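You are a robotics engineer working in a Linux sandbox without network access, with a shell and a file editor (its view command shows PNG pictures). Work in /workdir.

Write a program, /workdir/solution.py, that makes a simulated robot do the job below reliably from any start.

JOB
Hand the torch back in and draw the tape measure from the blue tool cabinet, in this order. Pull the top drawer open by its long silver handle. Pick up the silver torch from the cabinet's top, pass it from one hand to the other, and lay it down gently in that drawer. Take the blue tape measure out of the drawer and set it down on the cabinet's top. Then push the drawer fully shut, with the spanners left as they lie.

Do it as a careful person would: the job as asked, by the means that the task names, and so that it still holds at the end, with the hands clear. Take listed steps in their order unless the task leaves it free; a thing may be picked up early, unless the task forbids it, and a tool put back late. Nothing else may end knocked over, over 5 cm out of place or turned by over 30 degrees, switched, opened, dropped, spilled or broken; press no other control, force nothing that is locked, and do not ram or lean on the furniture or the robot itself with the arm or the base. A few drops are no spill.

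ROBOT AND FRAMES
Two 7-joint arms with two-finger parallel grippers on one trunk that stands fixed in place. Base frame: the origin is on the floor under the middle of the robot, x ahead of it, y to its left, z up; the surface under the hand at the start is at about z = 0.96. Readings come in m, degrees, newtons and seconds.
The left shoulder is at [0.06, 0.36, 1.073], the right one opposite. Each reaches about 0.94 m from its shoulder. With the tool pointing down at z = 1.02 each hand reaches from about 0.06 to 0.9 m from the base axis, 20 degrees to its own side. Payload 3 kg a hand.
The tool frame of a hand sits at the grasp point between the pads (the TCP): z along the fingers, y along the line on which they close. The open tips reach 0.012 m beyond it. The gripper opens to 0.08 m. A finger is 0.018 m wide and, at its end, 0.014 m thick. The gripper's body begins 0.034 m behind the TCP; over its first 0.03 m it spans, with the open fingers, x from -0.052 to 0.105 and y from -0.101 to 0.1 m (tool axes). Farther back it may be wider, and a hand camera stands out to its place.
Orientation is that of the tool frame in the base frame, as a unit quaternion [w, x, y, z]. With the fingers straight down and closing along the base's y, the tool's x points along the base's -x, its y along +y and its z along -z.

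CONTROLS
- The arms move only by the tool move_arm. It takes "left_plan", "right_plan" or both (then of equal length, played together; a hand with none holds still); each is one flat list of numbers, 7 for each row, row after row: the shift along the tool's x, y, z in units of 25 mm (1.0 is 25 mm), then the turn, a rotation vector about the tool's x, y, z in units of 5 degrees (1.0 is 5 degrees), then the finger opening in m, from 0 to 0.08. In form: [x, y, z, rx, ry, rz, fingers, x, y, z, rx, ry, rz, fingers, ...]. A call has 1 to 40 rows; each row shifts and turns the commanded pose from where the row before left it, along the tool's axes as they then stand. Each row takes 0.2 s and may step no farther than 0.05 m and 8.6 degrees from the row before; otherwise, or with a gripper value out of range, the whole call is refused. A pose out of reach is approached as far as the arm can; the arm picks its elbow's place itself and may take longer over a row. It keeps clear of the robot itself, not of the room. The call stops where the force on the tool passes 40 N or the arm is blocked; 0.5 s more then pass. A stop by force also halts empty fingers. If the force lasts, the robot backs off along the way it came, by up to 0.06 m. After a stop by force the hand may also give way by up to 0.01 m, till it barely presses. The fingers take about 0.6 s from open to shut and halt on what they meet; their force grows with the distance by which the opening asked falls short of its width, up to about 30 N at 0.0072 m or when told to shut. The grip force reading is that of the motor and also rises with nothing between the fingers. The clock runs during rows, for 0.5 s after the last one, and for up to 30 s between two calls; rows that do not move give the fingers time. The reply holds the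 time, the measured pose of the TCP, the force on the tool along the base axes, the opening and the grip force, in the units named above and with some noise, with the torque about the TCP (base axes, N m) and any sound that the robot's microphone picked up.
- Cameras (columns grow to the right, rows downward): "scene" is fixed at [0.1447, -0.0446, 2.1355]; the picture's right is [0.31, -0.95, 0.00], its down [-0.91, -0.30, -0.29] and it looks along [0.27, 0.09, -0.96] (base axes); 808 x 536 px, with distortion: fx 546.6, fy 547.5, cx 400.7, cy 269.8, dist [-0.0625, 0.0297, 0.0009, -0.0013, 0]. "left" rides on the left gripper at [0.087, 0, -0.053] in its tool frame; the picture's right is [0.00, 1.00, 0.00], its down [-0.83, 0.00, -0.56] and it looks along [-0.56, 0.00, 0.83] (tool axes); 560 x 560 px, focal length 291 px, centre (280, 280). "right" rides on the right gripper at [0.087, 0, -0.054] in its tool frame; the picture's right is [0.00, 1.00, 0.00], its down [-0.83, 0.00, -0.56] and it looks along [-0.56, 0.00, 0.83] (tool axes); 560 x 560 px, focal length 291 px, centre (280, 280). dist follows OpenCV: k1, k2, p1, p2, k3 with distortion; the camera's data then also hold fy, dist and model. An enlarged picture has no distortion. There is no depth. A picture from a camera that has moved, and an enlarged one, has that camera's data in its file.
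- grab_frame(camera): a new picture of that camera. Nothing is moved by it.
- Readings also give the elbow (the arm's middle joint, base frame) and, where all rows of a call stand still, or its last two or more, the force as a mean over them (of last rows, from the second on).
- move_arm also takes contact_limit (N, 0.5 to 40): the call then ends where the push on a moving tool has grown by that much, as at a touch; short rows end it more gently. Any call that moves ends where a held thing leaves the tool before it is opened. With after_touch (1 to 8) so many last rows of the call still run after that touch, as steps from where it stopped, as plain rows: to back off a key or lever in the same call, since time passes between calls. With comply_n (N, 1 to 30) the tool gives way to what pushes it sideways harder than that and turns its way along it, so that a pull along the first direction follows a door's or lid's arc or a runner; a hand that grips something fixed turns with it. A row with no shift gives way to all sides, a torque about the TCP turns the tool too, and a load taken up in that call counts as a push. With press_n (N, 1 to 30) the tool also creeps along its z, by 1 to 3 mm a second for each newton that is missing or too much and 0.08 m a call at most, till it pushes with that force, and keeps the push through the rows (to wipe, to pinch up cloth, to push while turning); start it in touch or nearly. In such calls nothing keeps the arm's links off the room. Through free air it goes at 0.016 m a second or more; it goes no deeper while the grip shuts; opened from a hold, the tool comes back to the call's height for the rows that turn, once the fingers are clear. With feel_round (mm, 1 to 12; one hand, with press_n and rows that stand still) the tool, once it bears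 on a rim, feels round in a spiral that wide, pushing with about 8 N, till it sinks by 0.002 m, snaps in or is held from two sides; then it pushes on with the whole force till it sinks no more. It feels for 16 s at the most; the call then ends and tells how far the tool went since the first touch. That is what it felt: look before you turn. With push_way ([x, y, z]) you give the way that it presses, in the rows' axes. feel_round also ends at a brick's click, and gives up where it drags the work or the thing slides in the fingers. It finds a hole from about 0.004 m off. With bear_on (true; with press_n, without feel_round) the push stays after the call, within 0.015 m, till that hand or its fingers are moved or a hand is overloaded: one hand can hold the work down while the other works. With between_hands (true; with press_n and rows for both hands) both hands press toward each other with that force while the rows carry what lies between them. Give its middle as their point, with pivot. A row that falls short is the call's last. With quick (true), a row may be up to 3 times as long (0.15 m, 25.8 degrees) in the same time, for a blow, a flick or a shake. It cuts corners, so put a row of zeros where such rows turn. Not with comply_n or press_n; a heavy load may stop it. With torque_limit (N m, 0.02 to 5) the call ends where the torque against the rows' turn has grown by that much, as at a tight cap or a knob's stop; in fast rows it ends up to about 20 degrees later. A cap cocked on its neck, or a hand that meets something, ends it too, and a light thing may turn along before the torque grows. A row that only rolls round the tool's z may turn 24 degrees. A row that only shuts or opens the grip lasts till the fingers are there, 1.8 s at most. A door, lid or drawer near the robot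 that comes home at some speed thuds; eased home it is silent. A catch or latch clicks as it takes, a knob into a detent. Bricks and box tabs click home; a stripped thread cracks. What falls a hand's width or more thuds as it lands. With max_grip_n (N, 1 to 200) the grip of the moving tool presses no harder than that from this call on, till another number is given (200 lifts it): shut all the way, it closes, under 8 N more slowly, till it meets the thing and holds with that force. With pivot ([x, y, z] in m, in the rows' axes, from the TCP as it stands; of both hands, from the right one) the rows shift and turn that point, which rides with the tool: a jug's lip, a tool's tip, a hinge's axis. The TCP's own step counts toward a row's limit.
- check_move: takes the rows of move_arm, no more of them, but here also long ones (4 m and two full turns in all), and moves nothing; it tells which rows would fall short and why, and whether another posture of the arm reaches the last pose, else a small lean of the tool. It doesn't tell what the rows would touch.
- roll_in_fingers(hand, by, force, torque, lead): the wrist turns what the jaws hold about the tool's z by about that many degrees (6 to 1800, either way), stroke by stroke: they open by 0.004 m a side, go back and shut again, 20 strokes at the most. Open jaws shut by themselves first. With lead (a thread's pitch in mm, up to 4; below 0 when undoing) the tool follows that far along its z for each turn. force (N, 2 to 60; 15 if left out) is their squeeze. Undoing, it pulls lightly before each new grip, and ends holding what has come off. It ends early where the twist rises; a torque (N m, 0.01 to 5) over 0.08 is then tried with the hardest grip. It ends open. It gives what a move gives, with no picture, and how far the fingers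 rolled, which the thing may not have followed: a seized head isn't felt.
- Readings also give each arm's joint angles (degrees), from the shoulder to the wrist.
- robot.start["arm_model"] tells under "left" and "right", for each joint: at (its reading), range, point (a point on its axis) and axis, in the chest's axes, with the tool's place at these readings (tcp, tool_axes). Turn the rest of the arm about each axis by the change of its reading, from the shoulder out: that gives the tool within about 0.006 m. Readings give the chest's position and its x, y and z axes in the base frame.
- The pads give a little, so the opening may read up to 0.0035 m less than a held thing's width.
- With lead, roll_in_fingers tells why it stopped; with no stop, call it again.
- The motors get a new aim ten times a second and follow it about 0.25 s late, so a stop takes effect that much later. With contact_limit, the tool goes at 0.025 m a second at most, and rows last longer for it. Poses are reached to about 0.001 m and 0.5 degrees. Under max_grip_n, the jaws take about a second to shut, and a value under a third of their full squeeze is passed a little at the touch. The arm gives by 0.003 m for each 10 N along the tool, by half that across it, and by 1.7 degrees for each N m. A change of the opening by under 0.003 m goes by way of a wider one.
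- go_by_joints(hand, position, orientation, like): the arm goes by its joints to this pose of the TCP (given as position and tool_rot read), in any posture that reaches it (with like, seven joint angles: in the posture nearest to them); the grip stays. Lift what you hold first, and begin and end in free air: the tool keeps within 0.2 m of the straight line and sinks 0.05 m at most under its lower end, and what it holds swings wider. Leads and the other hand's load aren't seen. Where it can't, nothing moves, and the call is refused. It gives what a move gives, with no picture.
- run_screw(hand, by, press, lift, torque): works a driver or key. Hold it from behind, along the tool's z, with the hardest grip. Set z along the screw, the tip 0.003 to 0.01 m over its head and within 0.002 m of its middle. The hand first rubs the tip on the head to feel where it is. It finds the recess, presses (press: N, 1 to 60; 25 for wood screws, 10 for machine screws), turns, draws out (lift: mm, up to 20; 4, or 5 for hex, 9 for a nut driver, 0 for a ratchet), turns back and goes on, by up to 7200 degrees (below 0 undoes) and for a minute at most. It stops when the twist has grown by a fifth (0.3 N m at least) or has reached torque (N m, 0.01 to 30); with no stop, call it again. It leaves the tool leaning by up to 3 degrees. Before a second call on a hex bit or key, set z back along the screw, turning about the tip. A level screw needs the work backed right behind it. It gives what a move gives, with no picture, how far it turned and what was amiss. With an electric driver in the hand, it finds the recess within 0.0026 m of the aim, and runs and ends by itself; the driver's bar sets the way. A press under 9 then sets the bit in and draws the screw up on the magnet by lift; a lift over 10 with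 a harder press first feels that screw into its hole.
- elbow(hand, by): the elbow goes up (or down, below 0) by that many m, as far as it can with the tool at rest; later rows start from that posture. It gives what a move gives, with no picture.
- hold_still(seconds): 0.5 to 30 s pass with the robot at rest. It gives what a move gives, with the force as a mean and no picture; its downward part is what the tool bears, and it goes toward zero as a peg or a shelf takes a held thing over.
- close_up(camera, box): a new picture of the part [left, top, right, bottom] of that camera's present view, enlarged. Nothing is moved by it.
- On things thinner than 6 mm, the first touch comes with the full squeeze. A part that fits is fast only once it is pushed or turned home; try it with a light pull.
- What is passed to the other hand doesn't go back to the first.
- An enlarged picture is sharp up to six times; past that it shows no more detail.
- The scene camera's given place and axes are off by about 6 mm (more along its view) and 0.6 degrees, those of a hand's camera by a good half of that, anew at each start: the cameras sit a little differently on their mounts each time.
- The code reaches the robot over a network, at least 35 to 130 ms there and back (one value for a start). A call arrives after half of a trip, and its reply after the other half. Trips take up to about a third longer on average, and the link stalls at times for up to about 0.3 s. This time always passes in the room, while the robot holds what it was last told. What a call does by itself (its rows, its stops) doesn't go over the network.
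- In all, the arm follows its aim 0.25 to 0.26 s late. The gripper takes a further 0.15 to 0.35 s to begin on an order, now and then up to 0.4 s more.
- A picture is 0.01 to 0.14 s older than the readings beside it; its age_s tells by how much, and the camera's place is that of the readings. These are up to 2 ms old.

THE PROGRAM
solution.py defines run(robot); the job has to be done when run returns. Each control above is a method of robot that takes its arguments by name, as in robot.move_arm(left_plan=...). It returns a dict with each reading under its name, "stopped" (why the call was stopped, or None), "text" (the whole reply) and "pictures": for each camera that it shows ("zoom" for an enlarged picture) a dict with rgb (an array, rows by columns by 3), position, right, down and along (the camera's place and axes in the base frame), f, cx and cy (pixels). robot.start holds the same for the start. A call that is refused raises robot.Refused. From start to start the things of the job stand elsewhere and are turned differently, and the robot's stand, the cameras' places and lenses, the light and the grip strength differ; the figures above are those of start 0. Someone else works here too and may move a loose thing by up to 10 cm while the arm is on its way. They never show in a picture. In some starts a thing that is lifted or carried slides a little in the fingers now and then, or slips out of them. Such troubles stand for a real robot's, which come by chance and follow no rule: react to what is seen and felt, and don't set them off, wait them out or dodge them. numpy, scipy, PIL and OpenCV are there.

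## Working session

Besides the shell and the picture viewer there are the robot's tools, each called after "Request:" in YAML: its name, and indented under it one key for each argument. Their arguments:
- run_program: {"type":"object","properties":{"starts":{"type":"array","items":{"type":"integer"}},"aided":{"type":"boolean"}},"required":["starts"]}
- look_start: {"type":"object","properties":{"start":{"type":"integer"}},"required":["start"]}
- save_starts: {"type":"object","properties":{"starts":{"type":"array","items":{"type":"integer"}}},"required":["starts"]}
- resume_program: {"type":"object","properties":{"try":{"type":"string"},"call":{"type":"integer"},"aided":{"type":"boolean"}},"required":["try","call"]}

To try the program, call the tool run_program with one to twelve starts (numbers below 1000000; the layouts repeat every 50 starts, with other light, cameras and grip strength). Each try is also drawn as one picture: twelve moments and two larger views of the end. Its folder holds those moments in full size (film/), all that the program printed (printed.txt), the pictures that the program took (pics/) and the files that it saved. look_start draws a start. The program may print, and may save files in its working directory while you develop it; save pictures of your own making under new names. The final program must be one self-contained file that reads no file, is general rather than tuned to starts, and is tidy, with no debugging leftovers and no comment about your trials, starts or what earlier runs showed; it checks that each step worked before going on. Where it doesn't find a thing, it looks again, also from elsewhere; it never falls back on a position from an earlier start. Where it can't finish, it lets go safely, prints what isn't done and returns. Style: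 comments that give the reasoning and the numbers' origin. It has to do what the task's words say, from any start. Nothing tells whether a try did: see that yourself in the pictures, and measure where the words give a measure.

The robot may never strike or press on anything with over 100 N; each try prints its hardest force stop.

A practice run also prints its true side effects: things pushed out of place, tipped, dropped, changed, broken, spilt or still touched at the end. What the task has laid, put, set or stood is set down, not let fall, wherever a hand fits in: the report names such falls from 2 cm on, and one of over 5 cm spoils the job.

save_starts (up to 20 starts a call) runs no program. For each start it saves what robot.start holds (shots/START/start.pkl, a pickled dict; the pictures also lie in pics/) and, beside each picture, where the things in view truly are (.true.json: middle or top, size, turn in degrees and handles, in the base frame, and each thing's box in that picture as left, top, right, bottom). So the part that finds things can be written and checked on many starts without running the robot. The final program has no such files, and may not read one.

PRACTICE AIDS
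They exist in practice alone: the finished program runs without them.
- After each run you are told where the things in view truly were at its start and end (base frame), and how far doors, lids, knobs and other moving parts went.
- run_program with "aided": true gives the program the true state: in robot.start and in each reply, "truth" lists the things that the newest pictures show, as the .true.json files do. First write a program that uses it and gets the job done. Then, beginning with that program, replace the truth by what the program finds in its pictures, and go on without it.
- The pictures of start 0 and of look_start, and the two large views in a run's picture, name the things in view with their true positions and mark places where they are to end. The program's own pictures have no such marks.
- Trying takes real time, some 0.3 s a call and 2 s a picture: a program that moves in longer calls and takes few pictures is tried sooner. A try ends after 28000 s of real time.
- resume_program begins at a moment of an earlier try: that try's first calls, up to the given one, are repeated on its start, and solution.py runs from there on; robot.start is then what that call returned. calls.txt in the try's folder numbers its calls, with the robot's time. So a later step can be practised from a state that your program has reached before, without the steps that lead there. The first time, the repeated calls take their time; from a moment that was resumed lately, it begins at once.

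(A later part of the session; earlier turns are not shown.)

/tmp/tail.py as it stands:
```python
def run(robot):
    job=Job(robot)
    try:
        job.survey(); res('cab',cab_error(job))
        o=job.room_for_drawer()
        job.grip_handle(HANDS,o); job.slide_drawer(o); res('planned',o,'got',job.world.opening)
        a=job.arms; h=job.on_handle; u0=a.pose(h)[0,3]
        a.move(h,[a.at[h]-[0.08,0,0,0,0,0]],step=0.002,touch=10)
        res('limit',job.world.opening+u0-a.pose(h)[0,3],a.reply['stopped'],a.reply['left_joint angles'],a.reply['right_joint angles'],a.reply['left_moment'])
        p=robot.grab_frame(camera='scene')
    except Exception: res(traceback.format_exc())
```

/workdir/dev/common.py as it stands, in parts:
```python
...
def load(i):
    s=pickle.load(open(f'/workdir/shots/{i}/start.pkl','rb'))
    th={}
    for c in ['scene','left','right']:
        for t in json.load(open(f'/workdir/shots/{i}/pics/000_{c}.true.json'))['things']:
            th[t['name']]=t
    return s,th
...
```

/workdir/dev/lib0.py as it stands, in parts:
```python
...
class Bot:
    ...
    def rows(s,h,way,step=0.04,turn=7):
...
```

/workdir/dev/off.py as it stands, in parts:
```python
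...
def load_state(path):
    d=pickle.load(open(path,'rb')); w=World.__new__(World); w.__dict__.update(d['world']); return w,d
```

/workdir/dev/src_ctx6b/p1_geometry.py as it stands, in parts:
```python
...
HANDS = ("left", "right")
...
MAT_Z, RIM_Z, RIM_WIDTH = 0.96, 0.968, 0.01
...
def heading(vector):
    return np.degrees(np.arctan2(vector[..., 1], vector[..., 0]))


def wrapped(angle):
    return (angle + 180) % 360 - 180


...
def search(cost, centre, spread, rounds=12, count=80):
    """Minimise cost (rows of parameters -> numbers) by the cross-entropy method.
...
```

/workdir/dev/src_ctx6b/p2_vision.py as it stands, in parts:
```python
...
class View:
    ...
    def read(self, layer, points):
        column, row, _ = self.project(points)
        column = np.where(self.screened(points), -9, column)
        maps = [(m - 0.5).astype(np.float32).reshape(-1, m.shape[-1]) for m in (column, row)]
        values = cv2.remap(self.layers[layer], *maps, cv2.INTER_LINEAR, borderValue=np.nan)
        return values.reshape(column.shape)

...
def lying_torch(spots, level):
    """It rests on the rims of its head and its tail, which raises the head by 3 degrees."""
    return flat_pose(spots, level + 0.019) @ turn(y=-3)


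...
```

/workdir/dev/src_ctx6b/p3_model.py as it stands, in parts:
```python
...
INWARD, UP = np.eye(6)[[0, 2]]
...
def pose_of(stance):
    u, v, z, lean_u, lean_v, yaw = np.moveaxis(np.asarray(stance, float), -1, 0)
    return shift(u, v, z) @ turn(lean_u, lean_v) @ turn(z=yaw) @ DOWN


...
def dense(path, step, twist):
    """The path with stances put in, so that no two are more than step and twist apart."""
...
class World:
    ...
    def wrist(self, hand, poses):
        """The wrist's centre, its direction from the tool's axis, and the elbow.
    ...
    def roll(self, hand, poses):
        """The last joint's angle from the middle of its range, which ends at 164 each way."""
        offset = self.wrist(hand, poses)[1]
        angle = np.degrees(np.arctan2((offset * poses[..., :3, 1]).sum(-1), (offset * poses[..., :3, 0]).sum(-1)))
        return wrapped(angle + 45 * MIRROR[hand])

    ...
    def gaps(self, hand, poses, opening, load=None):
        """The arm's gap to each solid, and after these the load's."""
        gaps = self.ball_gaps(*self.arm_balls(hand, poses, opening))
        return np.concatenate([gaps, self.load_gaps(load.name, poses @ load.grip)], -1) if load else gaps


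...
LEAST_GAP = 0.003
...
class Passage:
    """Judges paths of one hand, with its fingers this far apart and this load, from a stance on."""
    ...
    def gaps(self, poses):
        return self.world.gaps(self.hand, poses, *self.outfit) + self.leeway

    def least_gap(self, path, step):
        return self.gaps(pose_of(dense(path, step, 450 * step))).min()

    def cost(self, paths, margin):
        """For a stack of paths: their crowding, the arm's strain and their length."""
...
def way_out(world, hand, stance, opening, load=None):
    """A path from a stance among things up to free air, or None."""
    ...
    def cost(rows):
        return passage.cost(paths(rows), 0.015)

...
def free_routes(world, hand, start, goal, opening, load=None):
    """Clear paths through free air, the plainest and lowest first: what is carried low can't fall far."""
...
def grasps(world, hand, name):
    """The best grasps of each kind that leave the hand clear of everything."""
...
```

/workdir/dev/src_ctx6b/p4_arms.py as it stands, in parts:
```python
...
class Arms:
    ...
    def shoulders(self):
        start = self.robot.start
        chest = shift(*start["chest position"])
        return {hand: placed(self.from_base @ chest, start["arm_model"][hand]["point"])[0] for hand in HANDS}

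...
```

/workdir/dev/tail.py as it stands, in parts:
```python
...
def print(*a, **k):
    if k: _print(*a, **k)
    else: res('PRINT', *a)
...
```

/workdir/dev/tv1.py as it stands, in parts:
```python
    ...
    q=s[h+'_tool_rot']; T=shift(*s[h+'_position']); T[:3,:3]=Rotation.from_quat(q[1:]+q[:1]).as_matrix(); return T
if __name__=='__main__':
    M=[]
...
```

```bash
cd /workdir; dev/lg 240 '#95 ' 220 | head -90; ls runs/042_start240 runs/042_start240/film; cat dev/off.py dev/hooks.py
```

```text
#95 t168 L n8 [0.044 -0. 1.061] [1. -3. 18.] w0.0436 F [0.7, 0.6, -1.4] q [21 7 17 112 -6 60 59] 
 inhand [0.9 1.3 -3.2] yaw 0.6 tilt 0 M [-0.03, 0.07, 0.02] pics []
>> pass_torch ['left'] wall 245
#97 t172 L n10 [0.092 0.025 1.052] [-55. -21. 17.] w0.0436 F [0.1, 0.2, -2.1] q [17 4 11 127 92 34 -31] 
 inhand [0.8 0.6 -2.7] yaw 2.6 tilt 59 M [-0.02, 0.13, 0.02] pics []
 #98 check r row 17: the arm is stretched; short by 0.037 m and 12.0 degrees; another posture of the arm reaches the last pose)
#100 t176 R n12 [-0.007 -0.412 1.292] [11. 1. 64.] w0.0799 F [-0.2, -0.3, 0.4] q [15 -22 -20 108 3 95 -68] 
#101 t180 R n12 [0.104 -0.232 1.27] [20. 5. 148.] w0.0799 F [-0.2, 0.3, -1.0] q [30 0 -23 91 20 92 -141] 
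#102 t182 R n11 [0.189 -0.001 1.137] [25. 8. -167.] w0.0799 F [0.2, -0.1, -0.6] q [34 30 -14 70 34 81 -177] 
>> measure_torch ['left'] wall 260
<< slid False [0.146 0.033 1.049 -166.665 0.468] true [0.147 0.038 1.051 -164.017 59.]
#105 t187 R n18 [0.171 0.036 1.055] [25. 8. -166.] w0.0799 F [-1.4, 1.2, 0.0] q [36 31 -11 80 34 69 -179] T5 
#106 t189 R n3 [0.172 0.036 1.056] [25. 8. -167.] w0.0285 F [0.8, 0.0, 0.6] q [38 31 -14 80 36 69 -180] 
#107 t190 L n3 [0.092 0.025 1.052] [-56. -20. 17.] w0.0801 F [-0.2, -0.1, -0.2] q [16 4 11 127 92 35 -32] 
#108 t192 L n6 [0.065 0.1 1.101] [-56. -20. 17.] w0.0801 F [-0.4, 0.4, -0.1] q [12 -10 7 136 84 43 -26] 
#110 t195 L n12 [-0.063 0.425 1.237] [-18. -7. 16.] w0.0801 F [-0.6, -0.7, 0.2] q [-12 -34 -7 129 15 85 -3] 
#111 t197 L n6 [-0.12 0.576 1.3] [-0. 0. 16.] w0.0801 F [0.8, -0.1, -0.8] q [-18 -30 -12 114 -6 96 -13] 
>> set_down ['right'] wall 271
#113 t201 R n12 [0.1 0.049 1.232] [20. 5. 153.] w0.0000 F [0.2, -0.2, 1.1] q [47 19 -18 74 26 84 -125] STOP12: the held thing left the tool
 inhand [155.3 102.3 207.9] yaw 48.6 tilt 143 M [-0.01, -0.02, -0.03] pics []
>> after_drop [] wall 275
RES PRINT Looking again: the torch slipped out of the right hand.
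>> look_for ['torch', 'right'] wall 275
#115 t205 R n12 [0.094 0.033 1.289] [13. 1. 73.] w0.0793 F [-0.7, 0.4, 0.5] q [52 19 -25 64 20 92 -42] 
#116 t207 R n10 [0.089 0.019 1.334] [9. -3. 8.] w0.0793 F [-0.5, 0.0, 1.0] q [57 23 -34 54 19 100 22] 
#119 t210 R n8 [0.09 -0.137 1.335] [6. -3. 5.] w0.0793 F [-0.8, 0.1, -0.1] q [57 4 -37 77 6 95 16] 
 find_torch [0.147 -0.025 0.979 -159.267] q0.87 true [0.147 -0.021 0.976 -157.017 143.] 4.9s
 note torch q0.87
>> reach_for ['torch', ('right',)] wall 285
 #121 check r row 8: the arm is stretched; short by 0.007 m and 7.0 degrees; another posture of the arm reaches the last pose)
 #122 check r row 7: the arm is stretched; short by 0.005 m and 5.0 degrees; another posture of the arm reaches the last pose)
 #123 check r row 8: the arm is stretched; short by 0.007 m and 7.0 degrees; another posture of the arm reaches the last pose)
 #124 check r row 7: the arm is stretched; short by 0.005 m and 5.0 degrees; another posture of the arm reaches the last pose)
>> reach_for ['torch', ('right',)] wall 305
 #125 check r row 8: the arm is stretched; short by 0.007 m and 7.0 degrees; another posture of the arm reaches the last pose)
 #126 check r row 7: the arm is stretched; short by 0.005 m and 5.0 degrees; another posture of the arm reaches the last pose)
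 #127 check r row 8: the arm is stretched; short by 0.007 m and 7.0 degrees; another posture of the arm reaches the last pose)
 #128 check r row 7: the arm is stretched; short by 0.005 m and 5.0 degrees; another posture of the arm reaches the last pose)
>> reach_for ['torch', ('right',)] wall 325
 #129 check r row 8: the arm is stretched; short by 0.007 m and 7.0 degrees; another posture of the arm reaches the last pose)
 #130 check r row 7: the arm is stretched; short by 0.005 m and 5.0 degrees; another posture of the arm reaches the last pose)
 #131 check r row 8: the arm is stretched; short by 0.007 m and 7.0 degrees; another posture of the arm reaches the last pose)
 #132 check r row 7: the arm is stretched; short by 0.005 m and 5.0 degrees; another posture of the arm reaches the last pose)
>> reach_for ['torch', ('right',)] wall 341
 #133 check r row 8: the arm is stretched; short by 0.007 m and 7.0 degrees; another posture of the arm reaches the last pose)
 #134 check r row 7: the arm is stretched; short by 0.005 m and 5.0 degrees; another posture of the arm reaches the last pose)
 #135 check r row 8: the arm is stretched; short by 0.007 m and 7.0 degrees; another posture of the arm reaches the last pose)
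 #136 check r row 7: the arm is stretched; short by 0.005 m and 5.0 degrees; another posture of the arm reaches the last pose)
>> reach_for ['torch', ('right',)] wall 356
 #137 check r row 8: the arm is stretched; short by 0.007 m and 7.0 degrees; another posture of the arm reaches the last pose)
 #138 check r row 7: the arm is stretched; short by 0.005 m and 5.0 degrees; another posture of the arm reaches the last pose)
 #139 check r row 8: the arm is stretched; short by 0.007 m and 7.0 degrees; another posture of the arm reaches the last pose)
 #140 check r row 7: the arm is stretched; short by 0.005 m and 5.0 degrees; another posture of the arm reaches the last pose)
>> reach_for ['torch', ('right',)] wall 373
 #141 check r row 8: the arm is stretched; short by 0.007 m and 7.0 degrees; another posture of the arm reaches the last pose)
 #142 check r row 7: the arm is stretched; short by 0.006 m and 6.0 degrees; another posture of the arm reaches the last pose)
 #143 check r row 8: the arm is stretched; short by 0.007 m and 7.0 degrees; another posture of the arm reaches the last pose)
 #144 check r row 7: the arm is stretched; short by 0.005 m and 5.0 degrees; another posture of the arm reaches the last pose)
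>> reach_for ['torch', ('right',)] wall 388
 #145 check r row 8: the arm is stretched; short by 0.007 m and 7.0 degrees; another posture of the arm reaches the last pose)
 #146 check r row 7: the arm is stretched; short by 0.006 m and 6.0 degrees; another posture of the arm reaches the last pose)
 #147 check r row 8: the arm is stretched; short by 0.007 m and 7.0 degrees; another posture of the arm reaches the last pose)
 #148 check r row 7: the arm is stretched; short by 0.005 m and 5.0 degrees; another posture of the arm reaches the last pose)
>> reach_for ['torch', ('right',)] wall 403
 #149 check r row 8: the arm is stretched; short by 0.007 m and 7.0 degrees; another posture of the arm reaches the last pose)
 #150 check r row 7: the arm is stretched; short by 0.005 m and 5.0 degrees; another posture of the arm reaches the last pose)
 #151 check r row 8: the arm is stretched; short by 0.007 m and 7.0 degrees; another posture of the arm reaches the last pose)
 #152 check r row 7: the arm is stretched; short by 0.005 m and 5.0 degrees; another posture of the arm reaches the last pose)
RES PRINT Stopped: no hand could get hold of the torch where it lies. Not done: pass the torch on and lay it in the drawer; set the tape measure on the top; shut the drawer.
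#154 t306 R n12 [-0.072 -0.485 1.307] [1. -1. -10.] w0.0793 F [0.6, 0.1, -0.4] q [44 -43 -37 112 -24 103 18] 
#155 t308 R elbow [-0.072 -0.485 1.307] [1. -1. -10.] w0.0793 F [0.0, -0.2, 0.1] q [6 -32 -17 113 -8 97 1] 
#156 t309 R n4 [-0.115 -0.582 1.299] [0. -0. -14.] w0.0793 F [-0.1, -0.1, -0.2] q [2 -33 -24 114 -13 97 -6] 
RES END
RES cab [0.03 1.99 -0.02] elbow-wall 0.33 wall 421
runs/042_start240:
calls.txt
film
film.png
log.txt
pics
printed.txt
res.txt
solution.py
state_hand_in_torch.pkl
state_look_in_drawer.pkl
v01.pkl
v02.pkl
v03.pkl
v04.pkl
v05.pkl
v06.pkl
v07.pkl
v08.pkl
v09.pkl
v10.pkl
v11.pkl
v12.pkl
v13.pkl
v14.pkl
v15.pkl
v16.pkl
v17.pkl
v18.pkl
v19.pkl

runs/042_start240/film:
00_0s.png
01_25s.png
02_47s.png
03_65s.png
04_92s.png
05_112s.png
06_135s.png
07_164s.png
08_192s.png
09_229s.png
10_272s.png
11_309s.png
import sys,time,pickle,glob,os; sys.path.insert(0,'/workdir/dev')
exec(''.join(open(f).read() for f in sorted(glob.glob('/workdir/dev/src/p*.py'))))
np.set_printoptions(precision=3,suppress=True,linewidth=200)
def loadv(f,frame=None):
    d=pickle.load(open(f,'rb')); v=View(d['picture'],d['frame'] if frame is None else frame,d['mount']); v.screens=d['screens']
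    m=np.unpackbits(d['blank'])[:v.layers['light'].size].reshape(v.layers['light'].shape)>0
    for l in v.layers.values(): l[m]=np.nan
    v.d=d; return v
def tr(v,name):
    return [t for t in (v.d['truth'] or []) if t['name']==name]
def true_frame(v):
    t=tr(v,'tool cabinet top')[0]; return np.linalg.inv(flat_pose([*t['top'][:2],t['yaw']+90],0)@shift(-0.23))
def draw(v,P,col=(255,0,0),im=None,k=1,r=1):
    if im is None:
        im=v.lens['rgb'].copy(); im[np.isnan(v.layers['light'])]//=2
        if k!=1: im=cv2.resize(im,None,fx=k,fy=k,interpolation=cv2.INTER_CUBIC)
    c,rw,_=v.project(np.asarray(P).reshape(-1,3))
    for a,b in zip(c,rw): cv2.circle(im,(int(a*k),int(b*k)),r,col,-1)
    return im
def show(ims,cols,g=0.8,size=None):
    if size: ims=[cv2.resize(i,(size,size),interpolation=cv2.INTER_AREA) for i in ims]
    ims=list(ims)
    while len(ims)%cols: ims.append(ims[0]*0)
    im=np.vstack([np.hstack(ims[k:k+cols]) for k in range(0,len(ims),cols)]); cv2.imwrite('/workdir/dev/sheet.png',(255*(im[...,::-1]/255)**g).astype('uint8'))
def load_state(path):
    d=pickle.load(open(path,'rb')); w=World.__new__(World); w.__dict__.update(d['world']); return w,d

# ======== DEV HOOKS ========
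import pickle, time, traceback, copy
np.set_printoptions(precision=3, suppress=True, linewidth=200)
DEV = {'n': 0, 'truth': {}, 't0': time.time(), 'job': None}
def log(*a):
    with open('log.txt', 'a') as f: print(*a, file=f)
def res(*a):
    log('RES', *a)
    with open('res.txt', 'a') as f: print(*a, file=f)
def true_spot(name):
    t = DEV['truth'].get(name)
    if t is None: return None
    F = DEV['job'].arms.from_base
    return np.r_[placed(F, [t['centre']])[0], wrapped(t.get('yaw', 0) + heading(F[:3, 0])), t.get('tilt', 0)]
class Spy:
    def __init__(s, r):
        s.r, s.start, s.Refused = r, r.start, r.Refused; s.calls = 0; s.note(r.start)
    def note(s, rep):
        DEV['last'] = rep.get('truth')
        for t in rep.get('truth') or []: DEV['truth'][t['name']] = t
    def __getattr__(s, k):
        def call(**kw):
            try: rep = getattr(s.r, k)(**kw)
            except s.Refused as e: log('  REFUSED', k, str(e)[:150]); raise
            s.calls += 1; s.note(rep)
            if k == 'check_move':
                if 'every row' not in rep['text']: log('  #%d check' % s.calls, list(kw)[0][:1], rep['text'].split('(', 1)[-1][:150])
            elif k in ('move_arm', 'elbow', 'go_by_joints'):
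                h = kw.get('hand') or ('left' if 'left_plan' in kw else 'right'); j = DEV['job']; kw.setdefault(h + '_plan', [])
                if j and j.world:
                    e = placed(j.arms.from_base, [rep['left_elbow']])[0]; DEV['wall'] = min(DEV.get('wall', 9), (1.16 + .72 * e[0] - e[1]) / 1.232)
                w, x, y, z = rep[h + '_tool_rot']; P = shift(*rep[h + '_position']); P[:3, :3] = Rotation.from_quat([x, y, z, w]).as_matrix()
                st = stance_of(j.arms.from_base @ P) if j else 0
                log('#%d t%.0f %s %s' % (s.calls, rep['time_s'], h[0].upper(), 'n%d' % (len(kw[h + '_plan']) // 7) if k == 'move_arm' else k[:5]), st[:3], st[3:].round(), 'w%.4f' % rep[h + '_gripper_width'], 'F', rep[h + '_ft_force'],
                    'q', np.round(rep[h + '_joint angles']).astype(int), 'T%s' % kw['contact_limit'] if 'contact_limit' in kw else '', (rep['stopped'] or '')[:130], 'SHORT' if 'out of reach' in rep['text'] else '',
                    [l for l in rep['text'].split('\n') if 'sound' in l or 'heard' in l][:1] or '')
                if j and j.arms.load[h] and rep.get('truth'):
                    ld = j.arms.load[h]; t = [t for t in rep['truth'] if t['name'].startswith(ld.name)]
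                    if t:
                        e = (placed(np.linalg.inv(P), [t[0]['centre']])[0] - ld.grip[:3, 3]) * 1000
                        log('     inhand', e.round(1), 'yaw', round(wrapped(t[0].get('yaw', 0) - heading((P @ ld.grip)[:3, 0])), 1), 'tilt', t[0].get('tilt'), 'M', rep[h + '_moment'], 'pics', list(rep.get('pictures') or []))
            return rep
        return call
_view = Job.view
def _spy_view(self, hand, **kw):
    v = _view(self, hand, **kw); DEV['n'] += 1
    d = dict(picture={k: x for k, x in v.lens.items()}, frame=self.arms.from_base, mount=self.arms.mount[hand], screens=v.screens, hand=hand, opening=self.world.opening,
             blank=np.packbits(np.isnan(v.layers['light'])), truth=DEV.get('last'), pose={h: self.arms.pose(h) for h in HANDS}, load={h: tuple(l) if l else None for h, l in self.arms.load.items()},
             where=[f.name for f in traceback.extract_stack()[-8:-1]])
    pickle.dump(d, open('v%02d.pkl' % DEV['n'], 'wb')); log('  view v%02d' % DEV['n'], hand, 'zoom' if kw else '', d['where'][-3:])
    return v
Job.view = _spy_view
def _wrap_find(name):
    f = globals()[name]
    def g(*a, **k):
        t = time.time(); out = f(*a, **k)
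        if name == 'find_spanners': log('  ', name, [np.r_[p[:2, 3], heading(p[:3, 0])] for p in out], '%.1fs' % (time.time() - t))
        else:
            tn = {'find_torch': 'torch', 'find_tape': 'tape measure', 'find_oil_can': 'oil can', 'find_jug': 'measuring jug'}[name]
            log('  ', name, np.r_[out[0][:3, 3], heading(out[0][:3, 0])], 'q%.2f' % out[1], 'true', true_spot(tn), '%.1fs' % (time.time() - t))
        return out
    globals()[name] = g
for _n in ('find_torch', 'find_tape', 'find_oil_can', 'find_jug', 'find_spanners'): _wrap_find(_n)
FIND.update(torch=find_torch, tape=find_tape)
_init = Job.__init__
def _spy_init(self, robot):
    _init(self, Spy(robot)); DEV['job'] = self
Job.__init__ = _spy_init
def cab_error(job):
    t = DEV['truth'].get('tool cabinet top')
    if t:
        D = job.arms.from_base @ flat_pose([*t['top'][:2], t['yaw'] + 90], 0) @ shift(-0.23)
        return np.r_[D[:2, 3] * 1000, heading(D[:3, 0])].round(2)
def _trace(cls, name):
    f = getattr(cls, name)
    def g(self, *a, **k):
        log('>>', name, [x for x in a if isinstance(x, (str, tuple)) and len(str(x)) < 30], 'wall %.0f' % (time.time() - DEV['t0']))
        out = f(self, *a, **k)
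        if name == 'reach_for' and out: log('<< grasp', out[0].hand, 'cost %.2f' % out[0].cost, out[0].stance, 'open %.3f' % out[0].opening, 'w', out[0].load.width, 'firm', out[0].firm)
        if name == 'look_again':
            p = self.world.things.get(a[1]); log('<< now', None if p is None else np.r_[p[:3, 3], heading(p[:3, 0])], 'true', true_spot({'tape': 'tape measure'}.get(a[1], a[1])))
        if name == 'measure_torch':
            p = self.arms.pose(a[0]) @ self.arms.load[a[0]].grip; log('<< slid', out, np.r_[p[:3, 3], heading(p[:3, 0]), np.degrees(np.arcsin(p[2, 0]))], 'true', true_spot('torch'))
        return out
    setattr(cls, name, g)
for _n in ('open_drawer', 'look_in_drawer', 'hand_in_torch', 'draw_tape', 'shut_drawer', 'look_for', 'reach_for', 'look_again', 'measure_torch', 'set_down', 'pass_torch', 'after_drop', 'leave'): _trace(Job, _n)
_note = Job.note
def _spy_note(self, name, pose, q):
    log('   note', name, 'q%.2f' % q); return _note(self, name, pose, q)
Job.note = _spy_note
def save_state(job, name):
    a = job.arms; st = a.robot.start
    d = dict(arms={k: (x if k != 'load' else {h: tuple(l) if l else None for h, l in x.items()}) for k, x in a.__dict__.items() if k not in ('robot', 'reply')},
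             world=job.world.__dict__, job={k: x for k, x in job.__dict__.items() if k not in ('arms', 'world')}, call=a.robot.calls,
             start={k: (x if k != 'pictures' else {c: {kk: (vv if kk != 'rgb' else np.zeros((len(vv), 1))) for kk, vv in p.items()} for c, p in x.items()}) for k, x in st.items()})
    pickle.dump(d, open('state_%s.pkl' % name, 'wb')); log('  state', name, 'call', a.robot.calls)
def resumed(robot, path):
    d = pickle.load(open(path, 'rb')); job = Job.__new__(Job); a = job.arms = Arms.__new__(Arms); a.__dict__.update(d['arms'])
    a.load = {h: Load(*l) if l else None for h, l in a.load.items()}
    a.robot = Spy(robot); a.reply = robot.hold_still(seconds=0.5); a.robot.start = d['start']
    job.world = World.__new__(World); job.world.__dict__.update(d['world']); job.__dict__.update(d['job']); DEV['job'] = job
    return job
def _saving(name):
    f = getattr(Job, name)
    def g(self, *a, **k):
        save_state(self, name); return f(self, *a, **k)
    setattr(Job, name, g)
for _n in ('look_in_drawer', 'hand_in_torch', 'draw_tape', 'shut_drawer'): _saving(_n)

_lid = Job.look_in_drawer
def _spy_lid(self, hand):
    _lid(self, hand); t = true_spot('tape measure'); o = self.world.opening; p = self.world.things.get('tape')
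    res('open %.3f' % o, 'tape true', None if t is None else 'depth %.3f lat %.3f yaw %.0f' % (t[0], t[1], t[3]), 'err', None if p is None or t is None else ((p[:2, 3] - t[:2]) * 1000).round(), 'spanners', len(self.world.spanners))
Job.look_in_drawer = _spy_lid
```

```bash
cd /workdir; cat dev/tail.py; cat > dev/e70.py <<'E'
exec(open('/workdir/dev/off.py').read())
w,d=load_state('/workdir/runs/042_start240/state_hand_in_torch.pkl')
print(w.shoulders, w.opening, {k:np.r_[p[:3,3],heading(p[:3,0])] for k,p in w.things.items()})
print(d['start']['arm_model']['right']['range'])
w.things['torch']=lying_torch([.147,-.025,-159.3],MAT_Z)
for h in HANDS:
    for g in grasps(w,h,'torch'):
        P=pose_of(g.stance)
        print(h,'%.2f'%g.cost,g.stance,g.opening,g.load.width,'span %.3f'%np.linalg.norm(w.wrist(h,P)[0]-w.shoulders[h]),'roll %.0f'%w.roll(h,P),'gap %.3f'%w.gaps(h,P,g.opening).min())
E
OMP_NUM_THREADS=1 python3 dev/e70.py
```

```text
_print = print
def print(*a, **k):
    if k: _print(*a, **k)
    else: res('PRINT', *a)
_run = run
def run(robot):
    try: _run(robot); res('END')
    except Exception: res(traceback.format_exc()[-900:])
    try: res('cab', cab_error(DEV['job']), 'elbow-wall %.2f' % DEV.get('wall', 9), 'wall %.0f' % (time.time() - DEV['t0']))
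    except Exception: pass
{'left': array([-0.43 ,  0.352,  1.073]), 'right': array([-0.43 , -0.368,  1.073])} 0.32929998557846035 {'oil can': array([ 0.131, -0.167,  0.96 , 99.799]), 'jug': array([ 0.351, -0.226,  0.96 ,  0.   ]), 'torch': array([   0.171,    0.057,    0.979, -159.194])}
[[-164.0, 164.0], [-99.0, 99.0], [-164.0, 164.0], [6.0, 174.0], [-164.0, 164.0], [-33.0, 179.0], [-209.0, 119.0]]
left 3.69 [  0.096  -0.044   0.986 -21.586  25.811  18.44 ] 0.06 0.044 span 0.618 roll 86 gap 0.005
left 3.63 [  0.096  -0.044   0.987 -21.62   26.075  18.515] 0.07999999999999999 0.044 span 0.619 roll 86 gap 0.004
left 1.13 [   0.172   -0.016    0.982   -7.192   18.992 -159.261] 0.046 0.03 span 0.677 roll -87 gap 0.008
left 0.61 [   0.172   -0.016    0.982   -7.193   18.991 -159.254] 0.066 0.03 span 0.677 roll -87 gap 0.008
right 3.70 [  0.096  -0.043   0.986 -21.409  25.313  18.519] 0.06 0.044 span 0.670 roll -59 gap 0.005
right 3.61 [  0.096  -0.044   0.987 -21.348  25.551  18.62 ] 0.07999999999999999 0.044 span 0.671 roll -59 gap 0.004
right 1.33 [   0.171   -0.016    0.982   -6.653   17.634 -159.329] 0.046 0.03 span 0.693 roll 126 gap 0.008
right 0.81 [   0.171   -0.016    0.982   -6.651   17.638 -159.339] 0.066 0.03 span 0.693 roll 126 gap 0.009
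```

View /workdir/runs/042_start240/film.png

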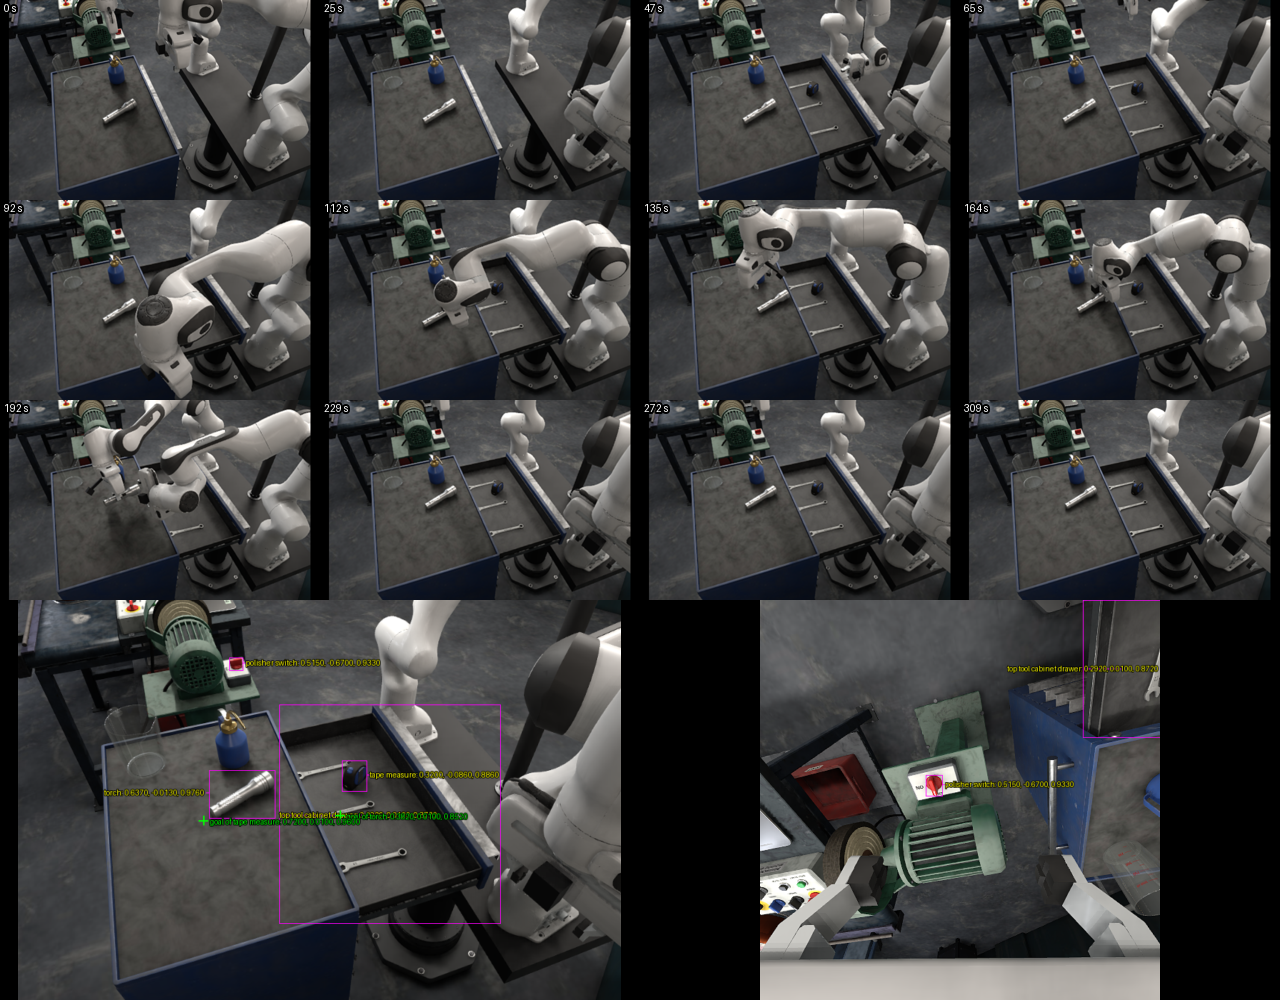

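```bash
cd /workdir; cat > dev/e71.py <<'E'
exec(open('/workdir/dev/off.py').read())
w,d=load_state('/workdir/runs/042_start240/state_hand_in_torch.pkl')
w.things['torch']=lying_torch([.147,-.025,-159.3],MAT_Z)
h='right'
for start in (np.array([0.09,-0.137,1.335,6,-3,5.]),np.array([-0.115,-0.582,1.299,0,0,-14.])):
  for g in sorted(grasps(w,h,'torch'),key=lambda g:g.cost)[::2]:
    way=way_out(w,h,g.stance,g.opening)
    print('%.2f'%g.cost,g.stance,None if way is None else way[-1])
    if way is None: continue
    print(' way span',np.linalg.norm(w.wrist(h,pose_of(way))[0]-w.shoulders[h],axis=-1))
    for p in free_routes(w,h,start,way[-1],g.opening):
        P=pose_of(dense(p,.06,15))
        print('  route',p[-1][5].round(),p[1:4,2],'span',np.linalg.norm(w.wrist(h,P)[0]-w.shoulders[h],axis=-1).max().round(3),'roll',np.abs(w.roll(h,P)).max().round())
E
OMP_NUM_THREADS=1 python3 dev/e71.py
```

```text
0.81 [   0.171   -0.016    0.982   -6.651   17.639 -159.34 ] [   0.171   -0.016    1.058   -6.651   17.639 -159.34 ]
 way span [0.693 0.697 0.704 0.711]
  route 201.0 [1.335 1.333 1.33 ] span 0.833 roll 125.0
  route -159.0 [1.335 1.333 1.33 ] span 0.833 roll 176.0
3.61 [  0.096  -0.044   0.987 -21.331  25.493  18.762] [  0.125  -0.019   1.058 -21.331  25.493  18.762]
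 way span [0.67  0.692 0.721 0.724]
0.81 [   0.171   -0.016    0.982   -6.652   17.64  -159.339] [   0.171   -0.016    1.058   -6.652   17.64  -159.339]
 way span [0.693 0.697 0.704 0.711]
  route 201.0 [1.299 1.299 1.299] span 0.815 roll 125.0
  route -159.0 [1.299 1.299 1.299] span 0.815 roll 174.0
3.62 [  0.096  -0.044   0.987 -21.482  25.8    18.577] [  0.126  -0.019   1.058 -21.482  25.8    18.577]
 way span [0.671 0.693 0.723 0.726]
```

```bash
cd /workdir; cat dev/ed.py; cat > dev/e72.py <<'E'
exec(open('/workdir/dev/off.py').read())
old_routes=free_routes
def new_routes(world, hand, start, goal, opening, load=None):
    passage = Passage(world, hand, start, opening, load)
    at_ends = passage.gaps(pose_of([start, goal])).min() - 0.001
    if at_ends < LEAST_GAP - 0.001:
        return

    def overhead(end, rise, corner):
        level = 0 if rise is None else min(1.33, max(start[2], end[2]) + rise)
        a, b = (stance + max(0, level - stance[2]) * UP for stance in (start, end))
        return np.array([start, a, a + (b - a) * [*corner, 0.5, 0.5, 0.5, 0.5], b, end])

    def round_the_front(end, sideways, rise):
        a, b = (stance + [min(0, -0.08 - stance[0]), sideways * (stance[0] > 0), rise, 0, 0, 0] for stance in (start, end))
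        return np.array([start, a, (a + b) / 2, b, end])

    def fits(path, step, gap):
        return passage.least_gap(path, step) >= min(gap, at_ends) and span(world,hand,pose_of(dense(path,.05,20))).max()<0.725

    def winding(end):
        roll = world.roll(hand, pose_of(dense([start, end], 0.05, 10)))
        return np.abs(np.diff(roll)).max() > 90, abs(end[5] - start[5])

    def bent(path, rows):
        return path + np.pad(rows.reshape(-1, 3, 6), ((0, 0), (1, 1), (0, 0)))

    turned = wrapped(goal[5] - start[5])
    either_way = turned, turned - np.copysign(360, turned)
    ends = [np.r_[goal[:5], start[5] + angle] for angle in either_way if abs(angle) < 340]
    for end in sorted(ends, key=winding):
        paths = [overhead(end, rise, corner) for rise in (None, 0, 0.04, 0.1, 0.17, 0.25)
                 for corner in ((0.5, 0.5), (0, 1), (1, 0))]
        paths += [round_the_front(end, sideways, rise) for rise in (0, 0.05) for sideways in (0, 0.1, -0.1)]
        yield from islice((path for path in paths if fits(path, 0.018, 0.025)), 1)
        for k in np.argsort(passage.cost(np.array(paths), 0.035))[:2]:
            row, _ = search(lambda rows: passage.cost(bent(paths[k], rows), 0.035), np.zeros(18),
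                            [0.05, 0.05, 0.04, 5, 5, 12] * 3, count=64)
            if fits(bent(paths[k], row)[0], 0.01, 0.012):
                yield bent(paths[k], row)[0]
def span(w,h,P): return np.linalg.norm(w.wrist(h,P)[0]-w.shoulders[h],axis=-1)
def first_ok(f,w,h,s,g,o,load=None):
    for p in f(w,h,s,g,o,load):
        P=pose_of(dense(p,.04,10)); r=w.roll(h,P)
        if span(w,h,P).max()<.718 and span(w,h,P).min()>.21 and np.abs(r).max()<164 and np.abs(np.diff(r)).max()<90: return p
if __name__=='__main__':
  w,d=load_state('/workdir/runs/042_start240/state_hand_in_torch.pkl')
  w.things['torch']=lying_torch([.147,-.025,-159.3],MAT_Z)
  h='right'
  for start in (np.array([0.09,-0.137,1.335,6,-3,5.]),np.array([-0.115,-0.582,1.299,0,0,-14.])):
    for g in sorted(grasps(w,h,'torch'),key=lambda g:g.cost)[:1]:
      way=way_out(w,h,g.stance,g.opening)
      t=time.time(); print(first_ok(new_routes,w,h,start,way[-1],g.opening),time.time()-t)
E
OMP_NUM_THREADS=1 python3 dev/e72.py
```

```text
def sub(f,*pairs):
    import glob; f=glob.glob('/workdir/dev/src/p%s*'%f)[0] if isinstance(f,int) else f
    s=open(f).read()
    for a,b in pairs:
        assert s.count(a)==1,(f,a,s.count(a))
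        s=s.replace(a,b)
    open(f,'w').write(s)
def cut(f,a,b,new):
    import glob; f=glob.glob('/workdir/dev/src/p%s*'%f)[0] if isinstance(f,int) else f
    s=open(f).read(); i=s.index(a); j=s.index(b,i) if b else len(s); open(f,'w').write(s[:i]+new+s[j:])
[[  0.09   -0.137   1.335   6.     -3.      5.   ]
 [  0.097  -0.135   1.313   3.328  -5.243  18.168]
 [  0.14   -0.13    1.274  -0.638   2.425 107.596]
 [  0.194  -0.069   1.093  -1.333  10.07  188.484]
 [  0.171  -0.016   1.058  -6.651  17.639 200.66 ]] 0.6605491638183594
[[ -0.115  -0.582   1.299   0.      0.    -14.   ]
 [ -0.047  -0.564   1.3    -2.387   1.476  -0.441]
 [  0.131  -0.442   1.224  -5.485   4.073  97.494]
 [  0.195  -0.077   1.105  -1.308   9.724 190.042]
 [  0.171  -0.016   1.058  -6.651  17.639 200.659]] 0.8100459575653076
```

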